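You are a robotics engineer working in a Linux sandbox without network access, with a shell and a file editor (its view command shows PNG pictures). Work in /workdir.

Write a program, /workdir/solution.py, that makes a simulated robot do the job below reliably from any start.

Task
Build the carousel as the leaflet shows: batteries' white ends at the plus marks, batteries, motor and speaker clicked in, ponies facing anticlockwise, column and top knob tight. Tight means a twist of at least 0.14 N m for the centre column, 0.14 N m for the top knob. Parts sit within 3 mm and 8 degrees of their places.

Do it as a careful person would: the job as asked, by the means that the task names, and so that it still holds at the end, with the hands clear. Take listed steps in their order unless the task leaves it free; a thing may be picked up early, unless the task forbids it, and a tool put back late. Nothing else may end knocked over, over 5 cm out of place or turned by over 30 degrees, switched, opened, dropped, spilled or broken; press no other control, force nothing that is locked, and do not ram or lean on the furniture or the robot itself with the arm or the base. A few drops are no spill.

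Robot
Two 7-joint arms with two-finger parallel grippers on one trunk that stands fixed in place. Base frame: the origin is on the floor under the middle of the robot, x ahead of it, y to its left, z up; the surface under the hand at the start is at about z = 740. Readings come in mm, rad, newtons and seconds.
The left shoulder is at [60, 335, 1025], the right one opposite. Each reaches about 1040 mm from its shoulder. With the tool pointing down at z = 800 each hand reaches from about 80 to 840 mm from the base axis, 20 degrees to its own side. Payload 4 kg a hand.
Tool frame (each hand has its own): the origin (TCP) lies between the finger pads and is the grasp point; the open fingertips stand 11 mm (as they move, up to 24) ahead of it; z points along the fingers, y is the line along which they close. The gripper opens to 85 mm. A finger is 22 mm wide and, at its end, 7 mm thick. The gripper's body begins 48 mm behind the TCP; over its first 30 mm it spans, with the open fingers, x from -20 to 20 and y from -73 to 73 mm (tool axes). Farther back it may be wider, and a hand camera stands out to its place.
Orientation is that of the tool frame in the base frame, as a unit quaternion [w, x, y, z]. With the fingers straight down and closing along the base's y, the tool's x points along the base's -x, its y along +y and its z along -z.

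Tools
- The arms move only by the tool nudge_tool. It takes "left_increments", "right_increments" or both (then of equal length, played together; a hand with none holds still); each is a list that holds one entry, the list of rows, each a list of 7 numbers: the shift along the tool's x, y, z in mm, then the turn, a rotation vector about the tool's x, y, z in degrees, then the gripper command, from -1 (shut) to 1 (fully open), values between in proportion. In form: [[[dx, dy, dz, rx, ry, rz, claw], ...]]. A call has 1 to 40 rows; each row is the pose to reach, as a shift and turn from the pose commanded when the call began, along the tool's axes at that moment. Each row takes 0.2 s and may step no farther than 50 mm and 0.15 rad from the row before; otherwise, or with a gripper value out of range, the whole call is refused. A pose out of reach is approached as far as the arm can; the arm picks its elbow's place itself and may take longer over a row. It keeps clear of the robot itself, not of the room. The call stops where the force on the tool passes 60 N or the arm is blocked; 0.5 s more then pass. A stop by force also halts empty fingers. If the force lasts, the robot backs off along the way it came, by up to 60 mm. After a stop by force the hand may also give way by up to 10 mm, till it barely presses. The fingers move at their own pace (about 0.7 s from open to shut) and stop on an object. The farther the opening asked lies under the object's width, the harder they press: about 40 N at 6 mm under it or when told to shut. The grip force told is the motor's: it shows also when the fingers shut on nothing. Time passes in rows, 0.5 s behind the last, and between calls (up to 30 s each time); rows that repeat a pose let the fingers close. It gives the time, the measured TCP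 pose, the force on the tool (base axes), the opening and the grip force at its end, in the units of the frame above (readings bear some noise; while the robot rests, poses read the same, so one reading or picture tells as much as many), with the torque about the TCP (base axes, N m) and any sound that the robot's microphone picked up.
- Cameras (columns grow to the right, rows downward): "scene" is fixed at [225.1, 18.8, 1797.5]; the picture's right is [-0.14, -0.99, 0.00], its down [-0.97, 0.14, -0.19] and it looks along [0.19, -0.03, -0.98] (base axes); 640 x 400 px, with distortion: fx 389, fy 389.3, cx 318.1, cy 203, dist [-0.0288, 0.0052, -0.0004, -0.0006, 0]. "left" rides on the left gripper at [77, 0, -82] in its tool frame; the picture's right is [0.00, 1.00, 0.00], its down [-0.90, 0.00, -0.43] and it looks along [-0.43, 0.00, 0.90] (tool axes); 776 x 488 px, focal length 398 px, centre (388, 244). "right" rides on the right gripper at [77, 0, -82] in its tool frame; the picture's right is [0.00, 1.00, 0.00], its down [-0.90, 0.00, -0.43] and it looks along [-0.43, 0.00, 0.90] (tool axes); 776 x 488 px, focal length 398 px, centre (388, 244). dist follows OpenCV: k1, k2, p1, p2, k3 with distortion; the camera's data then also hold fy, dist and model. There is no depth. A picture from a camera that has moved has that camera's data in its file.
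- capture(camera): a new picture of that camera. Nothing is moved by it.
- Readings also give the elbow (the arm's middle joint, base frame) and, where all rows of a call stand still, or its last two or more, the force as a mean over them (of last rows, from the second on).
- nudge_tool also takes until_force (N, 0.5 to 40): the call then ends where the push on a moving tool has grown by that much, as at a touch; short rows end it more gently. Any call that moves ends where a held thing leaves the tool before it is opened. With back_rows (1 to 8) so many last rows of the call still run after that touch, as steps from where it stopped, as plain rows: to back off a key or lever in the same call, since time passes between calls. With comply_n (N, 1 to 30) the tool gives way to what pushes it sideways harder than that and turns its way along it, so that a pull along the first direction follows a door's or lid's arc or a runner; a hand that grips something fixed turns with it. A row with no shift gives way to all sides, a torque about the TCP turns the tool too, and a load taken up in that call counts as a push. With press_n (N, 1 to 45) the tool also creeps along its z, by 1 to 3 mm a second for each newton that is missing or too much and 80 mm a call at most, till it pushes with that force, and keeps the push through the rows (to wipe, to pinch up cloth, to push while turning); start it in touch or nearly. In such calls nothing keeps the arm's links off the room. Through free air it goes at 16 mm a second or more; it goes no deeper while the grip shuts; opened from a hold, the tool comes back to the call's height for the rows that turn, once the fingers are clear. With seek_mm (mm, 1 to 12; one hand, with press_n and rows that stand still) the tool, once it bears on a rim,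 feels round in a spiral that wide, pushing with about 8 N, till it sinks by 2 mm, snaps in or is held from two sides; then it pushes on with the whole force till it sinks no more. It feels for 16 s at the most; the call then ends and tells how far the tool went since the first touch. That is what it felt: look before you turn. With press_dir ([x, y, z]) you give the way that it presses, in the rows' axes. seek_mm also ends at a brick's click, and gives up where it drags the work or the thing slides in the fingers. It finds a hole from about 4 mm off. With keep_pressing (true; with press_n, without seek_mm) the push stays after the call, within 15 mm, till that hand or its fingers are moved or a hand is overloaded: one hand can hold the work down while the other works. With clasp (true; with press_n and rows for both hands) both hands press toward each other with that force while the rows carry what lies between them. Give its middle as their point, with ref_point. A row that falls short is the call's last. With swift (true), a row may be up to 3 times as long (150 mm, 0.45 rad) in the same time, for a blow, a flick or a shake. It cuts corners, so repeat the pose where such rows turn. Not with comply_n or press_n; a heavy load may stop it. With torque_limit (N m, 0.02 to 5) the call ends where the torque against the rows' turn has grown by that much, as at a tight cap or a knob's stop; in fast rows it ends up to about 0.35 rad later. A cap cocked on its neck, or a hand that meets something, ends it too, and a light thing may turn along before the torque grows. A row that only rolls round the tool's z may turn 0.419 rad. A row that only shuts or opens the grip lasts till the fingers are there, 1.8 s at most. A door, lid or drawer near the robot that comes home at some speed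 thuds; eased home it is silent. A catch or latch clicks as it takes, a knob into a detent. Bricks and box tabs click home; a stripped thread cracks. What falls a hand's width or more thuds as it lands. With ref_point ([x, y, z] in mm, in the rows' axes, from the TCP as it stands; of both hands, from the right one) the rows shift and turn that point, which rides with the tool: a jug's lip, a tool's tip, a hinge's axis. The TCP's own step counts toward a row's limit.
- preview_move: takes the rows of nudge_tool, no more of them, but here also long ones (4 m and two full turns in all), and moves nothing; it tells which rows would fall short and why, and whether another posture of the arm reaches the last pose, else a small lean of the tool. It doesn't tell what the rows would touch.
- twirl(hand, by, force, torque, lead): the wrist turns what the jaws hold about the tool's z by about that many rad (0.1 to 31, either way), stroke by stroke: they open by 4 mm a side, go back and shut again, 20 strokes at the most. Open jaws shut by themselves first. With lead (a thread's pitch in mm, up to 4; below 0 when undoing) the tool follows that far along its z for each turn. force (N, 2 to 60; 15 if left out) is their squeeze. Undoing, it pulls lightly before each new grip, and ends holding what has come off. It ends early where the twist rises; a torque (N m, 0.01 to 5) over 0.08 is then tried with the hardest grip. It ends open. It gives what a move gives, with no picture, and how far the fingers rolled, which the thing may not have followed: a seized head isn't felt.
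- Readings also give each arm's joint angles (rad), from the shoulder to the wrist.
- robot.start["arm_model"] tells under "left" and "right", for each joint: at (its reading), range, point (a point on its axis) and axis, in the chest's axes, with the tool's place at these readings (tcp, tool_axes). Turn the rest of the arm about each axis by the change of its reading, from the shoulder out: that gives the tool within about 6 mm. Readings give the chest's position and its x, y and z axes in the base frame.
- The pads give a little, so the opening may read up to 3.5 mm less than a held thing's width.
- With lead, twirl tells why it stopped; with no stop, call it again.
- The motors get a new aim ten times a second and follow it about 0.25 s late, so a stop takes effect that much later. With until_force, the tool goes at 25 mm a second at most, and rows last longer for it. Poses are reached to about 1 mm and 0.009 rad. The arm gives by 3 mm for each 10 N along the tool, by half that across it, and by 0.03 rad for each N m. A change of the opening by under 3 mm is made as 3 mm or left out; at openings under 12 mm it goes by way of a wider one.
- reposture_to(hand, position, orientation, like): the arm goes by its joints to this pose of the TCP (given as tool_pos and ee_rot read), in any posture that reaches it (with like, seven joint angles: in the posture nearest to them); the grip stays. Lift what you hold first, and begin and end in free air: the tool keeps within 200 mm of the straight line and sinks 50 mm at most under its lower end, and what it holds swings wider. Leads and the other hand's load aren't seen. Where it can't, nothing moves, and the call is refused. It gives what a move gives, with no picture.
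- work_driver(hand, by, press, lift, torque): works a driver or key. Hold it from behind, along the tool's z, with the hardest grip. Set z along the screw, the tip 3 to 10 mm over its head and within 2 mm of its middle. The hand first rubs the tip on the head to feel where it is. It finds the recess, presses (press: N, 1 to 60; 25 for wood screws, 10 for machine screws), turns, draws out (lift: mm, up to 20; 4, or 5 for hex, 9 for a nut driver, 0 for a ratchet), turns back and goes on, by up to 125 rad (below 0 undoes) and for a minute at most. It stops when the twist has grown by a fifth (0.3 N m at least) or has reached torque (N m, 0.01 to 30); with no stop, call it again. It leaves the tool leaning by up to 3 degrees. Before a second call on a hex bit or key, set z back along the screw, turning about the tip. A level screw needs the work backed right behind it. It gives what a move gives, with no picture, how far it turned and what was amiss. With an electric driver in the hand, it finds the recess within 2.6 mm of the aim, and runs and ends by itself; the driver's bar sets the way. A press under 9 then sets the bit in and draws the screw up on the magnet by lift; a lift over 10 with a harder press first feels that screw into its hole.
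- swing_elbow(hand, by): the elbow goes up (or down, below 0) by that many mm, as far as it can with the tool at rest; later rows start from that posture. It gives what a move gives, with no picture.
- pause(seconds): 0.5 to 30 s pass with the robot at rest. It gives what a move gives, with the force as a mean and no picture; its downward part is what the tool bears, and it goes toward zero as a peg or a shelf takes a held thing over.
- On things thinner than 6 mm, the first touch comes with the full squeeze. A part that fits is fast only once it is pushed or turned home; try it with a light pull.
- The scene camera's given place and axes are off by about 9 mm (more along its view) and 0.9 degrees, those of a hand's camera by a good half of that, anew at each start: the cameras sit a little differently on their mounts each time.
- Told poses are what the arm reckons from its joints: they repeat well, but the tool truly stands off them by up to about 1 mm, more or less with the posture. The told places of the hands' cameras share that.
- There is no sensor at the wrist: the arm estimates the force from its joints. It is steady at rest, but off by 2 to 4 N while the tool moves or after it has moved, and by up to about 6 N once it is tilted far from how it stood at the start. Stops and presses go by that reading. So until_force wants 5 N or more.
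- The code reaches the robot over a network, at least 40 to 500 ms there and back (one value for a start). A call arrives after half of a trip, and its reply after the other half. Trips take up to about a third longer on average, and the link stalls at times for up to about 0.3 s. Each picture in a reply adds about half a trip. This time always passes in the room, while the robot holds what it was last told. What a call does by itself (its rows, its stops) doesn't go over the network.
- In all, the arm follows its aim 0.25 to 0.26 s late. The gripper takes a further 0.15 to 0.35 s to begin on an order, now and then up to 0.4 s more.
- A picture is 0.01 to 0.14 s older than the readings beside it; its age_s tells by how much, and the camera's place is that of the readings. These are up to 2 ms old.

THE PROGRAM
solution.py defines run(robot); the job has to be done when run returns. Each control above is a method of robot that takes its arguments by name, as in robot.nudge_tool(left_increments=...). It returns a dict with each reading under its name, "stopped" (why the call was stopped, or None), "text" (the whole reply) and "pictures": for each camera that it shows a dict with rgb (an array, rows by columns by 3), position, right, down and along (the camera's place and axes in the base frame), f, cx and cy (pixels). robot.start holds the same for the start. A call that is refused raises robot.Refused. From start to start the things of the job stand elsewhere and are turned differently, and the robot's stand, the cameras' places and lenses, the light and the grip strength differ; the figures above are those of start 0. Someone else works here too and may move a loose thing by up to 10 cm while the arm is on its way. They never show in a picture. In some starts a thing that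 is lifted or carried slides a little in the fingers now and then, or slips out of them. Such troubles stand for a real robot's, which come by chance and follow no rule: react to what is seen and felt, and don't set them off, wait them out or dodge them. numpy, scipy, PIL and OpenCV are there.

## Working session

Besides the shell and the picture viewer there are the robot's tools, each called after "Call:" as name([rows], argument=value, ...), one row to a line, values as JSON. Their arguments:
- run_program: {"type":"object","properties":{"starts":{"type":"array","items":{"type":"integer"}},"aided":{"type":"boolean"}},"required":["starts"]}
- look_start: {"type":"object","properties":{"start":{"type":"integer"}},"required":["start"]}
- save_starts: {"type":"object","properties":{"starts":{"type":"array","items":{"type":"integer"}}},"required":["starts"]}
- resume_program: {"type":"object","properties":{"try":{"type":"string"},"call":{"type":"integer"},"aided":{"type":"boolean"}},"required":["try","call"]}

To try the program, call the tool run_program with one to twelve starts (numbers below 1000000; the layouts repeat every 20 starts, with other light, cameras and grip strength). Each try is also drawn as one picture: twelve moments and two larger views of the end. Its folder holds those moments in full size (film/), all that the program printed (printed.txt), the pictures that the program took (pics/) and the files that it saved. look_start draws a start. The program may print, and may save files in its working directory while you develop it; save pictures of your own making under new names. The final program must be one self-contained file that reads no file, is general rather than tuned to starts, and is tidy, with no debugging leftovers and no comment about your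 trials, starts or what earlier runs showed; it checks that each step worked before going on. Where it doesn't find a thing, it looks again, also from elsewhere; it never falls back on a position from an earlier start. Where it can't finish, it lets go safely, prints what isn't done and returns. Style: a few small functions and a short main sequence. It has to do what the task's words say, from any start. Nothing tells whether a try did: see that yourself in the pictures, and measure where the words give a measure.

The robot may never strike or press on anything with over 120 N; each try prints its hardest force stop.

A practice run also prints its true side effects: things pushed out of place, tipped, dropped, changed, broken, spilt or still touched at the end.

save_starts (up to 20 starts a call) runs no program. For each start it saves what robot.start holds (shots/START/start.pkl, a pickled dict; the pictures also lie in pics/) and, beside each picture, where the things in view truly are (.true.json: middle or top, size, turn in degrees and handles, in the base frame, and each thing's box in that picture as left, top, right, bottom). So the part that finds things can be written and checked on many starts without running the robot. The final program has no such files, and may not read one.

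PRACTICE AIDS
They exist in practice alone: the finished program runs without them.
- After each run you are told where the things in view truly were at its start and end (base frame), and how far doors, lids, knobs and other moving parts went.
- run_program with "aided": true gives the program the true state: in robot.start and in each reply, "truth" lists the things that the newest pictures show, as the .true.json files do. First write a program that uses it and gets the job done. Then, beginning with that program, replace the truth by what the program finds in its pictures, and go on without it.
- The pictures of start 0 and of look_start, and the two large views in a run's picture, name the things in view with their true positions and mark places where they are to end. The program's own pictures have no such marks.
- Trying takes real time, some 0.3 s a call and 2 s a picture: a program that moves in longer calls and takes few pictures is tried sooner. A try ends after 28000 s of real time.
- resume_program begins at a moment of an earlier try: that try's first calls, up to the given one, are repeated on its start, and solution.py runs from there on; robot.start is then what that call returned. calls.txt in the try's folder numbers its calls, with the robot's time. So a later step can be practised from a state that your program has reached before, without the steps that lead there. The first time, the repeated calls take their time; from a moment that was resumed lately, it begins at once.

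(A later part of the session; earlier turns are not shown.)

```bash
cd /workdir/dev; ls; wc -l src/*; cat src/a_geom.py src/b_models.py
```

```text
build.sh
colstat.py
data.py
ed.py
g1.pkl
geo.py
geo2.py
lib0.py
mont.py
refit.py
rl.py
sift_cal.py
src
t_det.py
t_fake.py
tv.py
vn.py
   70 src/a_geom.py
  273 src/b_models.py
  209 src/c_vision.py
  129 src/d_arm.py
  188 src/e_bench.py
  312 src/f_job.py
   43 src/z_shim.py
 1224 total
"""Builds the toy carousel with two arms, guided by the hand cameras.

Lengths are in mm, angles in degrees and forces in N. Poses are 4 x 4 matrices in the robot's base frame.
Each part has its origin at the middle of its underside, with z up.
"""
from dataclasses import dataclass, field, replace
from itertools import product

import cv2
import numpy as np
from numpy.linalg import inv, norm
from scipy.spatial.transform import Rotation

TABLE = 740.0


class Trouble(Exception):
    """A step did not work out."""


# ---------------------------------------------------------------- poses

def frame(rotation, place=(0, 0, 0)):
    T = np.eye(4)
    T[:3, :3], T[:3, 3] = rotation.as_matrix(), place
    return T


def pose(x=0.0, y=0.0, z=0.0, yaw=0.0, pitch=0.0, roll=0.0):
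    return frame(Rotation.from_euler("ZYX", [yaw, pitch, roll], degrees=True), (x, y, z))


def from_step(step):
    """The pose for a shift and a rotation vector."""
    return frame(Rotation.from_rotvec(step[3:], degrees=True), step[:3])


def to_step(T):
    return np.r_[T[:3, 3], Rotation.from_matrix(T[:3, :3]).as_rotvec(degrees=True)]


def apply(T, points):
    return np.asarray(points) @ T[:3, :3].T + T[:3, 3]


def unit(v):
    return v / np.maximum(norm(v, axis=-1, keepdims=True), 1e-9)


def heading(v):
    return np.degrees(np.arctan2(v[1], v[0]))


def yaw_of(T):
    return heading(T[:2, 0])


def tilt_of(T):
    return np.degrees(np.arccos(np.clip(T[2, 2], -1, 1)))


def apart(A, B):
    """The level distance between two poses."""
    return norm(A[:2, 3] - B[:2, 3])


DOWN = pose(pitch=180)
CAMERA = pose(76.8, 0.1, -81.9, pitch=-25.45) @ pose(yaw=90)


# ---------------------------------------------------------------- shapes
# A curve is an array of samples: point, tangent, the way it faces (zero: all ways), radius of a rod round it.
# A solid is the array of the corners of a convex body.

def curve(points, tangents, facing=0.0, radius=0.0):
    zero = np.zeros_like(points, float)
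    return np.c_[points, zero + tangents, zero + facing, zero[:, 0] + radius]


def ring(r, z, n=24, face=0, x=0.0, start=0.5):
    """An anticlockwise circle; with face 1 only its near half counts, with -1 only its far half."""
    a = np.radians(start + np.arange(n) * 360 / n)
    out = np.c_[np.cos(a), np.sin(a), 0 * a]
    return curve(out * r + [x, 0, z], np.cross([0, 0, 1], out), out * face)


def line(a, b, n=4, radius=0.0, facing=0.0):
    a, b = np.array(a, float), np.array(b, float)
    return curve(np.linspace(a, b, n + 2)[1:-1], unit(b - a), facing, radius)


def rod(a, b, radius, n=8):
    """Both outlines of a cylinder."""
    return np.vstack([line(a, b, n, radius), line(b, a, n, radius)])


def polygon(corners, z, face=0, pitch=2.0):
    corners = np.c_[corners, np.full(len(corners), z)]
    return np.vstack([line(a, b, max(1, int(norm(b - a) / pitch) - 1), facing=face * np.cross(unit(b - a), [0, 0, 1]))
                      for a, b in zip(corners, np.roll(corners, -1, axis=0))])


def oblong(x0, x1, half, z, face=0, pitch=2.0):
    return polygon([(x0, -half), (x1, -half), (x1, half), (x0, half)], z, face, pitch)


def hexagon(flats, z, start=0):
    return polygon(ring(flats / 3 ** 0.5, z, 6, start=start)[:, :2], z, pitch=1.2)


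def patch(xs, ys, zs):
    return curve(np.array(list(product(xs, ys, zs)), float), 0.0)


def halo(r, height, n=12):
    """Points that are seen just outside an upright drum."""
    return np.vstack([ring(r, 0, n, 1), ring(r, height, n, -1)])


def moved(samples, *poses):
    return np.vstack([np.c_[apply(T, samples[:, :3]), samples[:, 3:6] @ T[:3, :3].T,
                            samples[:, 6:9] @ T[:3, :3].T, samples[:, 9:]] for T in poses])


def drum(r, z0, z1):
    n = max(8, int(r / 2))
    return np.vstack([ring(r, z0, n), ring(r, z1, n)])[:, :3]


def block(x0, x1, half, z0, z1):
    return patch((x0, x1), (-half, half), (z0, z1))[:, :3]


def edges(*groups):
    """Joins curves, each with the change of colour from its outer (right) side to its inner side."""
    return np.vstack([np.c_[samples, np.tile(unit(np.array(change, float)), (len(samples), 1))]
                      for change, samples in groups])


# ---------------------------------------------------------------- the kit
# Colours are told against the blue mat: log(red / green), log(blue / green), log(brightness), then their spreads.

COLOURS = {
    "mat": (0.0, -0.01, -0.15, 0.06, 0.05, 0.4),
    "border": (0.14, -0.11, 0.2, 0.03, 0.025, 0.35),
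    "other mat": (-0.04, -0.3, -0.2, 0.06, 0.05, 0.3),
    "teal": (-0.95, -0.08, -0.55, 0.42, 0.08, 0.6),
    "sheen": (-0.15, -0.125, -0.05, 0.15, 0.035, 0.5),
    "white": (0.2, -0.2, 0.4, 0.04, 0.035, 0.35),
    "cream": (0.235, -0.3, 0.45, 0.06, 0.05, 0.35),
    "silver": (0.15, -0.14, 0.3, 0.06, 0.05, 0.35),
    "black": (0.16, -0.15, -0.85, 0.08, 0.07, 0.4),
    "red": (1.15, -0.28, -0.3, 0.33, 0.1, 0.5),
    "green": (-0.2, -0.34, -0.6, 0.12, 0.07, 0.25),
    "yellow": (0.44, -1.15, -0.25, 0.1, 0.35, 0.5),
    "sky": (-0.28, -0.08, 0.05, 0.08, 0.05, 0.4),
    "blue": (-0.2, 0.42, -0.35, 0.17, 0.19, 0.5),
    "brown": (0.57, -0.46, -0.5, 0.14, 0.12, 0.5),
    "dot": (0.8, -0.2, -0.4, 0.24, 0.07, 0.5),
}
TABLE_TOP = "mat|border|other mat"
LIGHTER, DARKER, REDDER, YELLOWER, ANY = (1, 1, 1), (-1, -1, -1), (1, 0, 0), (1, 0.3, -1.3), (0, 0, 0)
TO_RED, FROM_RED = (0, -1, -1), (0, 1, 1)
SIXTHS = [pose(yaw=60 * k) for k in range(6)]
BAYS = [pose(y=43), pose(y=-43)]
PLUSES = [pose(21, 63, 4.2), pose(21, -63, 4.2)]


@dataclass(eq=False)
class Kind:
    """What a thing looks like. The first three groups of spots hardly depend on how it is turned."""
    name: str
    spots: list
    solids: list
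    edges: np.ndarray = None
    period: int = 0
    grid: float = 2.0
    count: int = 1
    width: float = 0.0
    tips: tuple = ()
    grips: tuple = tuple(range(0, 360, 15))

    @property
    def radius(self):
        return norm(np.vstack(self.solids)[:, :2], axis=1).max()

    @property
    def height(self):
        return np.vstack(self.solids)[:, 2].max()


def plus_outline():
    arm = np.vstack([line((2, -2, 0), (8, -2, 0), 3), line((8, -2, 0), (8, 2, 0), 1), line((8, 2, 0), (2, 2, 0), 3)])
    return moved(arm, *[pose(yaw=90 * k) for k in range(4)])


def ridges(a, b):
    """The rounded upper edges on both sides of a pony."""
    mirror = np.array((1, -1, 1))
    return np.vstack([line(a * mirror, b * mirror, 6, 2, (0, 1, 0.15)), line(b, a, 6, 2, (0, -1, 0.15))])


BASE = Kind(
    "base",
    [("teal|sheen", ring(40, 10, 7)), ("teal|sheen", np.vstack([ring(76, 4, 24, 1), ring(74, 24, 24, -1)])),
     ("not teal", halo(84, 26, 24)), ("not teal", moved(patch((-27.4, 27.6), (-3, 3), [18]), *BAYS)),
     ("white|silver", moved(ring(3, 0, 4, start=0), *PLUSES))],
    [drum(80, 0, 4), drum(6, 0, 44), drum(3, 44, 56),
     *[apply(pose(yaw=a), block(77, 80, 11, 0, 26)) for a in range(0, 360, 15)]],
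    edges((REDDER, moved(plus_outline(), *PLUSES)), (REDDER, hexagon(10, 44, 30)),
          (REDDER, moved(np.vstack([oblong(-28.5, -26.3, 6, 19), oblong(26.5, 28.7, 6, 19)]), *BAYS)),
          ((-1, 1, 1), ring(80, 25.7, 80, -1)), (DARKER, ring(77, 25.7, 80)),
          (LIGHTER, ring(16.7, 9, x=-50)), (DARKER, ring(14.55, 9, x=-50))),
    period=360, grid=5, width=10, tips=(0, 0, 31), grips=(30, 90, 150, 210, 270, 330))
BATTERY = Kind(
    "battery",
    [("green", ring(2, 7, 3)), ("green", ring(5, 7, 6)), ("not green", ring(30, 7, 8)),
     ("green", patch((-22, -14), (-3, 3), [12])), ("green", patch([7.5], (-4, 4), [12.5])),
     ("white", patch((12.5, 21), (-3, 3), [13])),
     ("not green", patch((-20, -5), (-12, 12), [7])), ("not white", patch([17], (-12, 12), [7]))],
    [block(-25, 25, 7, 0, 14)],
    edges(((-1, 2, -1), rod((-26, 0, 7), (11, 0, 7), 7, 12)), (LIGHTER, rod((10, 0, 7), (25, 0, 7), 7.1, 5)),
          (LIGHTER, moved(ring(7, 0, 30, 1), pose(10, 0, 7, pitch=90)))),
    period=360, count=2, width=14, tips=(0, 0, 3), grips=(0, 180))
SPEAKER = Kind(
    "speaker",
    [("black", ring(7.8, 12, 8)), ("silver", ring(2, 13, 4)), ("silver", ring(11.4, 12, 12)),
     ("not black", halo(20, 12))],
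    [drum(14, 0, 12)],
    edges((DARKER, ring(14, 11.5, 40, -1)), (DARKER, ring(14, 0, 24, 1)), (LIGHTER, ring(12.5, 12, 32)),
          (DARKER, ring(10.4, 12, 32)), (LIGHTER, ring(5.1, 12.3, 16))),
    width=28, tips=(0, 0, 6.5))
MOTOR = Kind(
    "motor",
    [("dot", ring(0.8, 15, 3)), ("not dot", ring(4.8, 15, 8)), ("not red|cream|yellow", ring(7, 15, 8)),
     ("silver", patch((5, 8, 11), (-4, 4), [15])), ("black", patch([-6], (-1, 1), [14.5])),
     ("white|silver", patch((21, 23), [0], [8])), ("not white", patch([22], (-7, 7), [8]))],
    [block(-9, 16.3, 10, 0, 15), block(16.3, 25, 3, 4, 11)],
    edges((TO_RED, ring(2.7, 15, 16)), (LIGHTER, oblong(-2.95, 16.15, 6.6, 15)),
          (LIGHTER, rod((19, 0, 7.5), (25, 0, 7.5), 3, 4))),
    period=360, width=20, tips=(3.75, 0, 6), grips=(0, 180))
GEAR = Kind(
    "crown gear",
    [("black", ring(2, 15, 4)), ("white", ring(20, 5, 12)), ("not white", halo(29, 5, 16)),
     ("white", ring(7.7, 15, 8))],
    [drum(24.4, 0, 5), drum(9.3, 0, 15)],
    edges((LIGHTER, ring(24.4, 5, 40, -1)), (LIGHTER, ring(9.3, 15)), (DARKER, hexagon(10.5, 15))),
    period=60, width=18.6, tips=(0, 0, 7))
TURNTABLE = Kind(
    "turntable",
    [("cream", ring(32, 4, 7)), ("cream", ring(66, 4, 17)), ("not cream", halo(76, 4, 24)),
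     ("red", ring(72.5, 4, 24)), ("red", moved(patch([54], (-6.5, 6.5), [11]), *SIXTHS)),
     ("cream", moved(patch([54], (-17, 17), [6]), *SIXTHS))],
    [drum(75, 0, 14), drum(13, 0, 16)],
    edges(((1, -1, -1), np.vstack([ring(75, 4.2, 80, -1), ring(75, 0, 80, 1)])), (FROM_RED, ring(70, 4.2, 80)),
          (DARKER, hexagon(10.5, 16)), (LIGHTER, ring(13, 16)),
          (TO_RED, moved(np.vstack([oblong(48.1, 59.9, 7.9, 14, -1, 3), oblong(48.1, 59.9, 7.9, 4.2, 1, 3)]), *SIXTHS))),
    period=60, grid=4, width=26, tips=(0, 0, 7))
COLUMN = Kind(
    "centre column",
    [("sky|teal", np.vstack([ring(8, z, 6, 1) for z in (25, 45)])), ("yellow", ring(8, 86, 8)),
     ("not yellow", ring(15, 88, 12, -1)), ("not yellow", patch([0], [0], (95, 110))),
     ("not mat", ring(9, 5, 8, 1))],
    [drum(11, 0, 87), drum(3, 87, 123)],
    edges((YELLOWER, np.vstack([ring(11, 87, 32, -1), ring(11, 81, 32, 1), ring(11, 0, 32, 1)])),
          ((-1, 0, 1), ring(10, 14, 24, 1)), ((-1, 1, 1), rod((0, 0, 14), (0, 0, 76), 10, 12)),
          (ANY, rod((0, 0, 90), (0, 0, 122), 2.9, 6))),
    width=21, tips=(0, 0, 62))
PONY = Kind(
    "pony",
    [("yellow", patch([0], [0], (68, 75, 82))), ("blue|yellow", ring(3.7, 49, 8)), ("not yellow", ring(7, 86, 8, -1)),
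     ("white", patch((-13, -9), (-3, 3), [47])), ("white", patch((16, 21), (-3, 3), [56])),
     ("brown", patch([-20], [0], [44]))],
    [block(-5, 5, 3, 0, 12), block(-24, 21, 6, 22, 50), block(6, 25, 6, 45, 66), drum(2.5, 12, 84)],
    edges((YELLOWER, np.vstack([ring(2.5, 84, 16, -1), rod((0, 0, 50), (0, 0, 85), 2.5, 12),
                                rod((0, 0, 14), (0, 0, 26), 2.5, 4), oblong(-5, 5, 3, 12, -1, 1.4),
                                oblong(-5, 5, 3, 0, 1, 1.4)])),
          ((-1, -1, 0), np.vstack([line((4.25, -6, 49), (4.25, 6, 49)), line((-5.4, 6, 49), (-5.4, -6, 49))])),
          (LIGHTER, np.vstack([ridges((-17, 4.15, 47.1), (-5, 4.15, 47.1)), ridges((13, 4.3, 60.7), (24, 4.3, 51.4))]))),
    period=360, count=6, width=5, tips=(0, 0, 68), grips=(75, 90, 105, 255, 270, 285))
CANOPY = Kind(
    "canopy",
    [("red", ring(8, 40, 6)), ("not mat", ring(68, 11, 16)), ("not red", halo(81, 10, 24)),
     ("red", moved(patch((35, 65), (-6, 6), [17]), *[pose(yaw=15) @ T for T in SIXTHS])),
     ("cream", moved(patch((35, 65), (-6, 6), [17]), *[pose(yaw=45) @ T for T in SIXTHS]))],
    [drum(75, 0, 18), drum(50, 10, 28), drum(12, 28, 40)],
    edges((ANY, np.vstack([ring(12, 40), ring(75, 10, 60, -1, start=3), ring(75, 0, 60, 1, start=3)])),
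          (DARKER, ring(3.4, 40, 12)),
          (TO_RED, moved(line((16, 0, 26.9), (76, 0, 9.7), 9), *SIXTHS)),
          (FROM_RED, moved(line((16, 0, 26.9), (76, 0, 9.7), 9), *[pose(yaw=30) @ T for T in SIXTHS]))),
    period=60, grid=4, width=24, tips=(0, 0, 30))
COLLAR = Kind(
    "collar",
    [("cream", ring(6.8, 8, 8)), ("not cream", halo(14, 8)), ("not cream", ring(1, 8, 3))],
    [drum(10, 0, 8)],
    edges((LIGHTER, ring(10, 8, 40)), (DARKER, ring(3.4, 8, 16))),
    width=20, tips=(0, 0, 2))
KNOB = Kind(
    "top knob",
    [("yellow", ring(8.5, 10, 8)), ("not yellow", halo(16, 22)), ("yellow", patch([0], [0], (22, 26))),
     *[("yellow", ring(1, z, 3)) for z in (9, 13, 17)]],
    [drum(11, 0, 13), drum(9, 13, 30)],
    edges((YELLOWER, np.vstack([ring(11, 13, 40, -1), ring(11, 0, 40, 1), rod((0, 0, 0), (0, 0, 13), 11, 5)]))),
    width=22, tips=(0, 0, 3))
CELL_REST = Kind(
    "cell rest",
    [("black", ring(12, 4, 5)), ("black", ring(27, 4, 12)), ("not black", ring(53, 2, 16)),
     ("black", oblong(-31, 31, 26, 4, pitch=10)), ("not black", oblong(-41, 41, 36, 2, pitch=12))],
    [block(-36, 36, 31, 0, 8)], period=180, grid=5)
LEAFLET = Kind(
    "leaflet",
    [("white", patch([3], [0], [5])), ("mat", patch([-9], [0], [0])), ("not mat", patch((10, 20, 30), [0], [30])),
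     ("white", line((3, -215, 5), (3, 215, 5), 24)), ("not white", line((-8, -215, 0), (-8, 215, 0), 24)),
     ("not mat", patch([10], (-200, 200), [20])), ("not white", patch([3], (-222, 222), [5]))],
    [block(x, 270 - x, 212, 0, 2 * x + 30) for x in range(0, 135, 15)], period=360, grid=6)
PARTS = [BASE, TURNTABLE, CANOPY, PONY, COLUMN, GEAR, BATTERY, SPEAKER, KNOB, COLLAR, MOTOR]


@dataclass(eq=False)
class Step:
    """A part's seat, told against the part in sight below it (the anchor), and how far above it the way is free."""
    kind: Kind
    anchor: Kind
    seat: np.ndarray
    entry: float
    slack: float
    fastening: str = ""


STEPS = [
    *[Step(BATTERY, BASE, bay @ pose(z=7.8), 15, 6.5, "click") for bay in BAYS],
    Step(SPEAKER, BASE, pose(-50, 0, 4), 9, 3.3, "click"),
    Step(MOTOR, BASE, pose(43.75, 0, 4, yaw=180), 12, 4.5, "click"),
    Step(GEAR, BASE, pose(z=15.5, yaw=30), 45, 2),
    Step(TURNTABLE, BASE, pose(z=30.3, yaw=30), 30, 2),
    Step(COLUMN, TURNTABLE, pose(z=16), 14, 6, "screw"),
    *[Step(PONY, TURNTABLE, socket @ pose(54, 0, 4, yaw=90), 14, 2) for socket in SIXTHS],
    Step(CANOPY, TURNTABLE, pose(z=75), 50, 10),
    Step(COLLAR, CANOPY, pose(z=40), 29, 2),
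    Step(KNOB, CANOPY, pose(z=48), 21, 7, "screw"),
]
```

```bash
cd /workdir/dev; cat src/c_vision.py src/d_arm.py
```

```text
# ---------------------------------------------------------------- seeing

def colour_features(rgb):
    logs = np.log(rgb + 8)
    return np.dstack([logs[..., 0] - logs[..., 1], logs[..., 2] - logs[..., 1], logs.mean(axis=2)])


def mat_colour(views):
    """The commonest bluish colour in these pictures."""
    samples = np.vstack([colour_features(view.rgb[::6, ::6]).reshape(-1, 3) for view in views])
    colour = np.median(samples[norm(samples[:, :2] - (-0.17, 0.12), axis=1) < 0.14], axis=0)
    for _ in range(5):
        colour = np.median(samples[norm(samples[:, :2] - colour[:2], axis=1) < 0.06], axis=0)
    return colour


def finger_solids(opening):
    """The pads and the links behind them, in the tool's frame."""
    y, tip = opening / 2, 24.2 - max(0.0, opening - 25) ** 2 / 280
    pad = patch((-11, 0, 11), (y, y + 7), (tip, tip - 38))[:, :3]
    back = patch((-8, 8), [y + 12.5], (tip - 6, tip - 38))[:, :3]
    corners = [(y, tip - 37), (y + 14, tip - 37), (y + 25, tip - 41), (y + 31, tip - 46),
               (48 + 0.6 * y, -42), (64 + 0.3 * y, -62), (5, -62)]
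    links = [(x, *yz) for x in (-16, -8, 0, 8, 16) for yz in corners]
    return [np.array(solid) * (1, side, 1) for solid in (np.vstack([pad, back]), links) for side in (1, -1)]


class View:
    """A picture of a hand camera."""

    def __init__(self, arm, picture):
        axes = np.array([picture["right"], picture["down"], picture["along"]]).T
        self.arm, self.focal = arm, picture["f"]
        self.told = frame(Rotation.from_matrix(axes), picture["position"])
        self.tool = self.told @ inv(CAMERA)
        self.rgb = cv2.GaussianBlur(picture["rgb"].astype(np.float32), (0, 0), 0.6)
        self.size = np.array(self.rgb.shape[1::-1])
        self.clear = np.zeros(self.rgb.shape[:2], np.uint8)
        self.clear[4:-4, 4:-4] = 1
        self.maps = {}
        self.hide(finger_solids(arm.width), self.tool)

    @property
    def camera(self):
        return self.told @ self.arm.mount

    def project(self, points):
        q = apply(inv(self.camera), points)
        return q[..., :2] / np.maximum(q[..., 2:], 5.0) * self.focal + (self.size - 1) / 2

    def hide(self, solids, T):
        for solid in solids:
            hull = cv2.convexHull(self.project(apply(T, solid)).round().astype(np.int32))
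            cv2.fillConvexPoly(self.clear, hull, 0)
            cv2.polylines(self.clear, [hull], True, 0, 4)

    def cells(self, pixels):
        column, row = np.moveaxis(np.clip(pixels + 0.5, 0, self.size - 1).astype(int), -1, 0)
        return row, column

    def faces(self, points, facing):
        return (unit(self.camera[:3, 3] - points) * facing).sum(-1) >= 0.03 * norm(facing, axis=-1)

    def match(self, colour, cells):
        """How well these pixels match the colour, from 0 to 1."""
        if colour.startswith("not "):
            return 1 - self.match(colour[4:], cells)
        if "|" in colour:
            return np.max([self.match(one, cells) for one in colour.split("|")], axis=0)
        if colour not in self.maps:
            if "features" not in self.maps:
                self.maps["features"] = colour_features(self.rgb) - self.arm.mat
            mean, spread = np.float32(COLOURS[colour]).reshape(2, 3)
            distance = (((self.maps["features"] - mean) / spread) ** 2) @ np.ones(3, np.float32)
            self.maps[colour] = (1 / (1 + (distance / 3) ** 3)).astype(np.float16)
        return self.maps[colour][cells].astype(np.float32)


def spot_match(view, colour, spots, places):
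    """How well one group of spots matches at each place (x, y, z, yaw), and which share of it is in sight."""
    turn = np.exp(1j * np.radians(places[:, 3:]))

    def turned(v):
        flat = (v[:, 0] + 1j * v[:, 1]) * turn
        return np.stack([flat.real, flat.imag, np.broadcast_to(v[:, 2], flat.shape)], axis=-1)

    points = turned(spots[:, :3]) + places[:, None, :3]
    counts = view.faces(places[:, None, :3], turned(spots[:, 6:9])) if spots[:, 6:9].any() else np.ones(points.shape[:2])
    cells = view.cells(view.project(points))
    seen = view.clear[cells] * counts
    match = ((view.match(colour, cells) * seen).sum(1) + 0.05) / (seen.sum(1) + 0.1)
    return match, (seen.sum(1) + 0.01) / (counts.sum(1) + 0.01)


def rate(view, spots, places, floor=0.0):
    """Scores places from 0 to 1, dropping those at which a group of spots matches under the floor."""
    total, sight = np.zeros(len(places)), np.zeros(len(places))
    for colour, group in spots:
        match, seen = spot_match(view, colour, group, places)
        keep = match >= floor
        places, total, sight = places[keep], (total + np.log(match))[keep], (sight + seen)[keep]
    return places, np.exp(total / len(spots) ** 0.5) * np.minimum(1, 0.2 + sight / len(spots))


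def likeness(view, kind, T):
    return rate(view, kind.spots, np.array([[*T[:3, 3], yaw_of(T)]]))[1][0]


def best_of(places, scores, number):
    order = np.argsort(-scores)[:number]
    return places[order], scores[order]


def polish(view, kind, place):
    """The middle of the best-scoring places near this one."""
    for scale in (1.0, 0.5, 0.25):
        shifts = np.arange(-2, 3) * scale * kind.grid / 2
        turns = np.degrees(shifts / kind.radius) * 1.5 if kind.period else [0]
        places, scores = rate(view, kind.spots, place + np.array(list(product(shifts, shifts, [0], turns))))
        place = np.average(places, axis=0, weights=np.exp(40 * (scores - scores.max())))
    return scores.max(), pose(*place)


def on_table(view, kind, T):
    """A factor that favours hits with the table top around them."""
    match, _ = spot_match(view, TABLE_TOP, ring(kind.radius + 10, 0), np.array([[*T[:3, 3], 0]]))
    return 1.0 if kind is PONY else 0.6 + 0.4 * min(1.0, match[0] / 0.7)


def detect(view, kind, centre, span, z=TABLE):
    """The likeliest poses of a kind within a square round the centre, best first, each with its score."""
    steps = np.arange(-span, span + 1, kind.grid)
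    x, y = np.meshgrid(centre[0] + steps, centre[1] + steps)
    places = np.c_[x.ravel(), y.ravel(), np.full(x.size, z), np.zeros(x.size)]
    places = places[view.clear[view.cells(view.project(places[:, :3] + kind.spots[0][1][:, :3].mean(0)))] > 0]
    places, scores = best_of(*rate(view, kind.spots[:3], places, 0.25), 3000)
    turns = np.arange(0, kind.period or 1, min(15, 1.5 * np.degrees(kind.grid / kind.radius)))
    places = (places[:, None] + np.outer(turns, (0, 0, 0, 1))).reshape(-1, 4)
    places, scores = best_of(*rate(view, kind.spots[3:] + kind.spots[:3], places, 0.1), 3000)
    found = []
    while len(places) and len(found) < kind.count + 2 and scores[0] > 0.1:
        found.append(polish(view, kind, places[0]))
        others = norm(places[:, :2] - places[0, :2], axis=1) > 0.55 * kind.radius + 4
        places, scores = places[others], scores[others]
    return sorted(found, key=lambda hit: -hit[0])


def outline(view, samples):
    """Where edge samples lie in the picture, and their outward normals there."""
    points, tangents = samples[:, :3], samples[:, 3:6]
    points = points + unit(np.cross(tangents, view.camera[:3, 3] - points)) * samples[:, 9:10]
    pixels = view.project(points)
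    along = unit(view.project(points + 0.1 * tangents) - pixels)
    return pixels, np.c_[-along[:, 1], along[:, 0]]


def find_edges(view, samples, reach):
    """The picture's edges near the samples: their pixels, normals and strengths, and which are in sight."""
    pixels, normals = outline(view, samples)
    steps = np.arange(-reach - 1, reach + 1.01, 0.5)
    across = pixels[:, None] + normals[:, None] * steps[:, None]
    along = normals[:, None, ::-1] * (1, -1)
    profile = sum(cv2.remap(view.rgb, np.float32(across + k * along), None, cv2.INTER_CUBIC,
                            borderMode=cv2.BORDER_REPLICATE) for k in (-1, 0, 1)) / 3
    change, wanted = profile[:, :-2] - profile[:, 2:], samples[:, None, 10:]
    change = np.where(wanted.any(-1), (change * wanted).sum(-1), norm(change, axis=-1))
    before, here, after = change[:, :-2], change[:, 1:-1], change[:, 2:]
    peaks = np.where((here >= before) & (here > after), here * np.exp(-(steps[2:-2] / reach) ** 2), 0)
    best = np.arange(len(samples)), peaks.argmax(1)
    offsets = steps[2:-2][best[1]] + np.clip((before - after) / np.minimum(before - 2 * here + after, -1e-6), -1, 1)[best] / 4
    in_sight = (view.clear[view.cells(pixels)] > 0) & view.faces(samples[:, :3], samples[:, 6:9])
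    strength = np.clip(peaks[best] / np.exp(view.arm.mat[2]) * 25 - 0.4, 0, 1)
    return pixels + normals * offsets[:, None], normals, strength * in_sight, in_sight


def solve(model, spreads, reaches):
    """Fits numbers with these expected spreads so that the model's edges meet those in the pictures.

    model(numbers) gives pairs of a view and edge samples. Returns the numbers and the share of edges that are met.
    """
    spreads = np.array(spreads, float)
    numbers, free = np.zeros(len(spreads)), spreads > 0
    for reach in reaches:
        found = [find_edges(view, samples, reach) for view, samples in model(numbers)]
        strength = np.concatenate([f[2] for f in found])

        def misses(trial):
            return np.concatenate([((outline(view, samples)[0] - f[0]) * f[1]).sum(1)
                                   for (view, samples), f in zip(model(trial), found)])

        miss = left = misses(numbers)
        slopes = np.array([(misses(numbers + 0.01 * e) - miss) / 0.01 for e in np.eye(len(spreads))[free]])
        for scale in np.linspace(reach, reach / 4, 8):
            weighted = slopes * strength / (1 + (left / scale) ** 2)
            step = -np.linalg.solve(weighted @ slopes.T + np.diag(spreads[free] ** -2),
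                                    weighted @ miss + numbers[free] / spreads[free] ** 2)
            left = miss + step @ slopes
        numbers[free] += step
    model(numbers)
    return numbers, (strength / (1 + left ** 4)).sum() / (sum(f[3].sum() for f in found) + 3)


def refine(views, kind, T, spreads=(20, 20, 0, 0, 0, 30), reaches=(8, 5, 3, 2, 1.5)):
    """The pose near T at which the kind's edges fit best, and the share of them that are met."""
    spreads = np.array(spreads) * (1, 1, 1, 1, 1, kind.period > 0)
    step, share = solve(lambda s: [(view, moved(kind.edges, T @ from_step(s))) for view in views], spreads, reaches)
    return T @ from_step(step), share


# ---------------------------------------------------------------- the arms

TIP = 24.2
WRIST = 310.0
REACH = 722.0
MAX_ROLL = 150.0


def hand_points(opening):
    """Points on the fingers, the gripper's body, its camera and the wrist, in the tool's frame."""
    body = [patch((-55, -38, 38, 64, 82, 100), (-21, 0, 21), [-83]), ring(40, -85, 12), ring(55, -170, 12)]
    return np.vstack(finger_solids(opening) + [np.vstack(body)[:, :3]])


class Arm:
    """One arm. Its aim is the pose last commanded, from which the rows of a move count."""

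    def __init__(self, robot, side):
        self.robot, self.side = robot, side
        self.sign = 1 if side == "left" else -1
        self.shoulder = np.add(robot.start["chest position"], robot.start["arm_model"][side]["point"][1])
        self.mount, self.calibrated, self.mat = np.eye(4), False, None
        self.load, self.hold = None, None
        self.reply, self.clicked = robot.start, False
        self.aim, self.opening = self.tool, 85.0

    def reading(self, name):
        return np.array(self.reply[f"{self.side}_{name}"], float)

    @property
    def tool(self):
        return frame(Rotation.from_quat(np.roll(self.reading("ee_rot"), -1)), self.reading("tool_pos"))

    @property
    def width(self):
        return float(self.reading("grip_width"))

    def stretch(self, T):
        return norm(apply(T, (0, 0, -WRIST)) - self.shoulder)

    def within_reach(self, T, pivot=0.0):
        """The pose, leaned about a point on the tool's axis as far as is needed to reach it."""
        axis = unit(np.cross(T[:3, 3] - self.shoulder, (0, 0, 1))) @ T[:3, :3]
        for _ in range(80):
            if self.stretch(T) > REACH + 2:
                T = T @ from_step(np.r_[0, 0, pivot, axis / 2]) @ pose(z=-pivot)
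        return T

    def split(self, T):
        """A pose as place, lean and roll; the roll is zero in the middle of the wrist's range."""
        turn = Rotation.from_matrix((T @ DOWN)[:3, :3])
        yaw = 2 * heading(turn.as_quat()[[3, 2]])
        lean = (turn * Rotation.from_euler("z", -yaw, degrees=True)).as_rotvec(degrees=True)
        return np.r_[T[:3, 3], lean[:2], (yaw - heading(T[:3, 3] - self.shoulder)) % 360 - 180]

    def join(self, v):
        return from_step(np.r_[v[:5], 0]) @ pose(yaw=v[5] + 180 + heading(v[:3] - self.shoulder)) @ DOWN

    def path(self, start, goal, stride=40.0):
        """Poses from start to goal, a row apart, that keep the wrist within its range."""
        a, b = self.split(start), self.split(goal)
        wrist = -self.sign * np.degrees(self.reading("joint angles")[6])
        for end in (a, b):
            if abs(end[5]) > MAX_ROLL + 10:
                end[5] += 360 * round((wrist - end[5]) / 360)
        count = int(max(norm((b - a)[:3]) / stride, norm((b - a)[3:]) / 8)) + 1
        while True:
            poses = [self.join(v) for v in np.linspace(a, b, count + 1)]
            poses = [start] + [self.within_reach(T) for T in poses[1:-1]] + [goal]
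            if all(norm(to_step(inv(p) @ q)[3:]) < 8.4 for p, q in zip(poses, poses[1:])):
                return poses[1:]
            if count > 300:
                raise Trouble("a pose is out of reach")
            count += 1 + count // 8

    def follow(self, poses, **options):
        """Plays the poses as rows. Tells whether a wanted force or torque stop came."""
        for k in range(0, len(poses), 40):
            part = poses[k:k + 40]
            rows = [[*to_step(inv(self.aim) @ T).tolist(), self.opening / 42.5 - 1] for T in part]
            self.reply = self.robot.nudge_tool(**{f"{self.side}_increments": [rows]}, **options)
            self.clicked |= "snap" in self.reply["text"]
            stop = self.reply["stopped"]
            self.track(part[-1], bool(stop))
            if self.load and self.width < 0.4 * self.load.kind.width:
                name, self.load = self.load.kind.name, None
                raise Trouble(f"the {name} slipped out of the fingers")
            if stop and not options:
                raise Trouble(f"the arm was stopped: {stop}")
            if stop:
                return True
            if not options and norm(to_step(inv(part[-1]) @ self.tool)) > 10:
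                raise Trouble("the arm fell short of its goal")
        return False

    def track(self, goal, stopped):
        """Reckons the aim from the last goal and the noisy reading, which also shows how the arm gives under a push."""
        miss = to_step(inv(goal) @ self.tool)
        shift, turn = goal[:3, :3] @ miss[:3], miss[3:]
        free = stopped or norm(self.reading("contact_force")) < 7
        shift *= np.where(abs(shift) > 1.5, 1, 0.4) * free
        turn *= np.where(abs(turn) > 1.5, 1, 0.4) * free
        self.aim = pose(*shift) @ goal @ from_step(np.r_[0, 0, 0, turn])

    def slide(self, goal, stride=20.0, settle=0, **options):
        return self.follow(self.path(self.aim, goal, stride) + [goal] * settle, **options)

    def rise(self, by):
        self.slide(self.within_reach(pose(z=by) @ self.aim))

    def sink(self, by, force, stride=2.0):
        """Goes down till the push has grown by the force. Tells whether it touched."""
        touched = self.slide(pose(z=-by) @ self.aim, stride, until_force=force)
        if not touched:
            self.ease_off()
        return touched

    def ease_off(self):
        """Brings the aim back up to where the tool is."""
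        self.slide(pose(z=self.tool[2, 3] - self.aim[2, 3]) @ self.aim)

    def set_fingers(self, opening):
        self.opening = float(opening)
        self.follow([self.aim])

    def look(self):
        return View(self, self.robot.capture(camera=self.side)["pictures"][self.side])
```

```bash
cd /workdir/dev; cat src/e_bench.py src/z_shim.py; cat build.sh
```

```text
# ---------------------------------------------------------------- the bench

MAP_CORNER, MAP_CELL, MAP_SHAPE = np.array([0.0, -1000.0]), 2.0, (1000, 700)
SURVEY = [(400, 400, 0), (560, 420, 25), (640, 170, 25), (480, 140, 20), (400, 130, 0)]
WIDER_SURVEY = [(380, 560, 0), (520, 600, 20), (720, 400, 25), (560, 280, 10), (560, 0, 10), (330, 270, 0)]


@dataclass(eq=False)
class Thing:
    kind: Kind
    pose: np.ndarray
    built: bool = False


class Bench:
    """The two arms and what is known to be on the table."""

    def __init__(self, robot):
        self.arms = [Arm(robot, "left"), Arm(robot, "right")]
        self.things, self.views = [], []

    def loose(self, kind):
        return [thing for thing in self.things if thing.kind is kind and not thing.built]

    def built(self, kind):
        for thing in self.things:
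            if thing.kind is kind and thing.built:
                return thing
        raise Trouble(f"the {kind.name} was not found")

    def update(self, thing, T):
        """Notes a new pose. What is already built moves as one."""
        shift = T @ inv(thing.pose)
        for other in self.things:
            if other is thing or (other.built and thing.built):
                other.pose = shift @ other.pose

    def relief(self, margin, without=None):
        """A function that tells how high points are above the things below them, each grown by the margin."""
        heights = np.full(MAP_SHAPE, TABLE, np.float32)
        solids = [apply(thing.pose, s) for thing in self.things if thing is not without for s in thing.kind.solids]
        for solid in sorted(solids, key=lambda s: s[:, 2].max()):
            grown = (solid[:, None, :2] + ring(margin, 0, 8)[:, :2]).reshape(-1, 2)
            hull = cv2.convexHull(((grown - MAP_CORNER) / MAP_CELL).round().astype(np.int32))
            cv2.fillConvexPoly(heights, hull, float(solid[:, 2].max()))

        def gaps(points):
            cells = np.clip(((points[:, :2] - MAP_CORNER) / MAP_CELL).round(), 0, np.flip(MAP_SHAPE) - 1).astype(int)
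            return points[:, 2] - heights[cells[:, 1], cells[:, 0]]

        return gaps

    def travel(self, arm, goal, opening=None):
        """Takes the hand over everything in its way to the goal, with the other arm out of the way."""
        for other in self.arms:
            if other is not arm:
                self.park(other)
        self.cross(arm, goal, opening)

    def cross(self, arm, goal, opening=None):
        points = np.vstack([hand_points(arm.width), hand_points(opening or arm.width)])
        if arm.load:
            points = np.vstack([points, apply(arm.hold, np.vstack(arm.load.kind.solids))])
        gaps = self.relief(14, arm.load)
        height = max(T[2, 3] + 15 - gaps(apply(T, points)).min() for T in [arm.aim] + arm.path(arm.aim, goal, 10))
        over = [arm.within_reach(pose(z=max(0, height - T[2, 3])) @ T) for T in (arm.aim, goal)]
        if norm(over[0] - arm.aim) > 0.5:
            arm.slide(over[0], 30)
        arm.opening = arm.opening if opening is None else opening
        arm.follow(arm.path(arm.aim, over[1]) + [over[1]] + arm.path(over[1], goal, 30) + [goal])

    def park(self, arm):
        rest = arm.join(np.array([370, 560 * arm.sign, TABLE + 290, 0, 0, 0]))
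        if norm(arm.aim - rest) > 20:
            self.cross(arm, rest)

    def search(self, kind, views, z=TABLE):
        """Hits for a kind in these pictures, best first, each judged by all pictures that show its place."""
        hits = []
        for view in views:
            for score, T in detect(view, kind, view.camera[:2, 3], 420, z):
                if score > 0.45:
                    others = [likeness(v, kind, T) for v in views if v.clear[v.cells(v.project(T[:3, 3]))]]
                    hits.append(((0.6 * score + 0.4 * np.mean(others + [score])) * on_table(view, kind, T), T))
        return sorted(hits, key=lambda hit: -hit[0])

    def take_stock(self, kinds):
        """Finds the loose things of these kinds in the survey's pictures."""
        self.things = [thing for thing in self.things if thing.built or thing.kind not in kinds]
        for kind in kinds:
            wanted = kind.count - sum(thing.kind is kind for thing in self.things)
            hits = self.search(kind, self.views, TABLE + 5 * (kind is PONY)) if wanted else []
            if kind is not BASE:
                hits = [(score - max(0, apart(T, self.built(BASE).pose) - 450) / 600, T) for score, T in hits]
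            for score, T in sorted(hits, key=lambda hit: -hit[0]):
                taken = any(apart(T, t.pose) < max(kind.radius, t.kind.radius) for t in self.things if t.kind in PARTS)
                if wanted and score > 0.5 and not (taken and kind in PARTS):
                    self.things.append(Thing(kind, T, built=kind is BASE))
                    wanted -= 1

    def missing(self):
        return [kind for kind in PARTS if sum(thing.kind is kind for thing in self.things) < kind.count]

    def look_around(self, stations):
        for arm in self.arms:
            for x, y, lean in stations:
                place = np.array([x, y * arm.sign, TABLE + 285])
                self.travel(arm, arm.within_reach(arm.join(np.r_[place, 0, 0, 0]) @ pose(pitch=lean)), 85)
                self.views.append(arm.look())
            if arm.mat is None:
                arm.mat = mat_colour(self.views[-len(stations):])

    def find_carousel(self):
        """Finds what is already built by its topmost large part."""
        for thing in [t for kind in (CANOPY, TURNTABLE, BASE) for t in self.things if t.kind is kind and t.built][:1]:
            for _, T in self.search(thing.kind, self.views, thing.pose[2, 3])[:1]:
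                self.update(thing, nearest_turn(thing.kind, T, thing.pose))

    def survey(self):
        """Looks the table over, and from more places if something is missing."""
        self.views = []
        for stations in (SURVEY, WIDER_SURVEY):
            self.look_around(stations)
            if not all(arm.calibrated for arm in self.arms):
                self.take_stock([BASE, TURNTABLE, CANOPY, PONY, COLUMN, LEAFLET])
                for arm in reversed(self.arms):
                    self.calibrate(arm)
            self.find_carousel()
            self.take_stock(PARTS + [LEAFLET, CELL_REST])
            note('missing', [k.name for k in self.missing()])
            if not self.missing():
                return

    def calibrate(self, arm):
        """Works out how the hand's camera truly sits, from pictures of one large part from four sides."""
        large = [thing for thing in self.things if thing.kind in (TURNTABLE, CANOPY, BASE)]
        target = min(large, key=lambda thing: norm(thing.pose[:3, 3] - arm.shoulder))
        views = []
        for roll, height in ((-135, 150), (-45, 190), (45, 150), (135, 190)):
            over = arm.join(np.r_[apply(target.pose, (0, 0, height)), 0, 0, roll]) @ pose(x=-20)
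            self.travel(arm, arm.within_reach(over, height), 85)
            views.append(arm.look())
        starts = [T for score, T in detect(views[-1], target.kind, target.pose[:2, 3], 130) if score > 0.5]
        if not starts:
            raise Trouble(f"the {target.kind.name} is not where it was")

        def model(numbers):
            arm.mount = from_step(numbers[:6])
            target.pose = starts[0] @ pose(*numbers[6:8], yaw=numbers[8])
            return [(view, moved(target.kind.edges, target.pose)) for view in views]

        _, share = solve(model, (5, 5, 5, 1, 1, 1, 20, 20, 20), (24, 16, 10, 6, 3, 2, 1.5))
        note('calib', arm.side, target.kind.name, to_step(arm.mount), share)
        if share < 0.6:
            arm.mount = np.eye(4)
            raise Trouble("the camera could not be calibrated")
        arm.calibrated = True

    def sight(self, view, thing):
        """Measures a thing in a close picture. Returns how far it is from where it was thought to be."""
        kind = thing.kind
        for guess in self.guesses(view, thing):
            turns = (0, 20, 40) if kind is GEAR else (0,)
            T, share = max((refine([view], kind, guess @ pose(yaw=a)) for a in turns), key=lambda fit: fit[1])
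            note('sight', kind.name, likeness(view, kind, T), share, to_step(inv(thing.pose) @ nearest_turn(kind, T, thing.pose)), view=view, kind=kind, T=T)
            if share > 0.45 and likeness(view, kind, T) > 0.3:
                distance = apart(T, thing.pose)
                self.update(thing, nearest_turn(kind, T, thing.pose))
                return distance
        raise Trouble(f"the {kind.name} is not where it was")

    def guesses(self, view, thing):
        """Rough poses for a thing, from its known place outward."""
        if thing.built:
            yield thing.pose
        rivals = [other.pose for other in self.things if other.kind is thing.kind and other is not thing]
        for span in (12, 130):
            for score, T in detect(view, thing.kind, thing.pose[:2, 3], span, thing.pose[2, 3]):
                if score > 0.3 and all(apart(T, rival) > 12 for rival in rivals):
                    yield T


def nearest_turn(kind, T, like):
    """Of the poses that look the same as T, the one that is turned most like another."""
    turn = yaw_of(inv(T) @ like)
    return T @ pose(yaw=kind.period * round(turn / kind.period) if kind.period else turn)




# ---- practice shim ----
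import pickle as _pickle, traceback as _tb
np.set_printoptions(precision=2, suppress=True, linewidth=200)
_N = [0]; _NOTES = []
def note(*a, view=None, kind=None, T=None):
    text = f'{_N[0]:4d} ' + ' '.join(f'{x:.2f}' if isinstance(x, (float, np.floating)) else str(x) for x in a)
    if not _NOTES: _NOTES.extend([open('notes.txt', 'w'), open('notes.pkl', 'wb')])
    _NOTES[0].write(text + '\n'); _NOTES[0].flush()
    if view is not None:
        _pickle.dump((text, view.n, view.arm.mount, view.arm.mat, view.arm.width, kind.name, T), _NOTES[1]); _NOTES[1].flush()
_print = print
def print(*a):
    note('PRINT', *a); _print(_N[0], *a)
_vinit = View.__init__
def _vi(s, *a):
    _vinit(s, *a); s.n = _N[0]
View.__init__ = _vi
def debug_hold(arm):
    arm.look()
class _Log:
    def __init__(s, robot):
        s.r = robot; s.Refused = robot.Refused; s.start = robot.start; s.f = open('log.pkl', 'wb')
        s.put('start', {}, robot.start)
    def put(s, name, kw, r):
        if isinstance(r, dict):
            r = dict(r); r['pictures'] = {c: {k: v for k, v in p.items() if k != 'rgb'} for c, p in (r.get('pictures') or {}).items()}
            for l in r['text'].split('\n'):
                if l and not l.startswith(('t:', 'left_', 'right_', 'chest', 'taken')) and 'allow a turn' not in l and 'as much as was asked' not in l: note('   >', l[:230])
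        _pickle.dump((name, kw, r), s.f); s.f.flush()
    def __getattr__(s, name):
        def call(**kw):
            _N[0] += 1
            try: r = getattr(s.r, name)(**kw)
            except s.Refused as e:
                s.put(name, kw, str(e)); raise
            s.put(name, kw, r); return r
        return call
_run = run
def run(robot):
    try: _run(_Log(robot))
    except Trouble as e: print('TROUBLE', e)
cd /workdir/dev/src; cat a_geom.py b_models.py c_vision.py d_arm.py e_bench.py f_job.py z_shim.py > /workdir/solution.py
```

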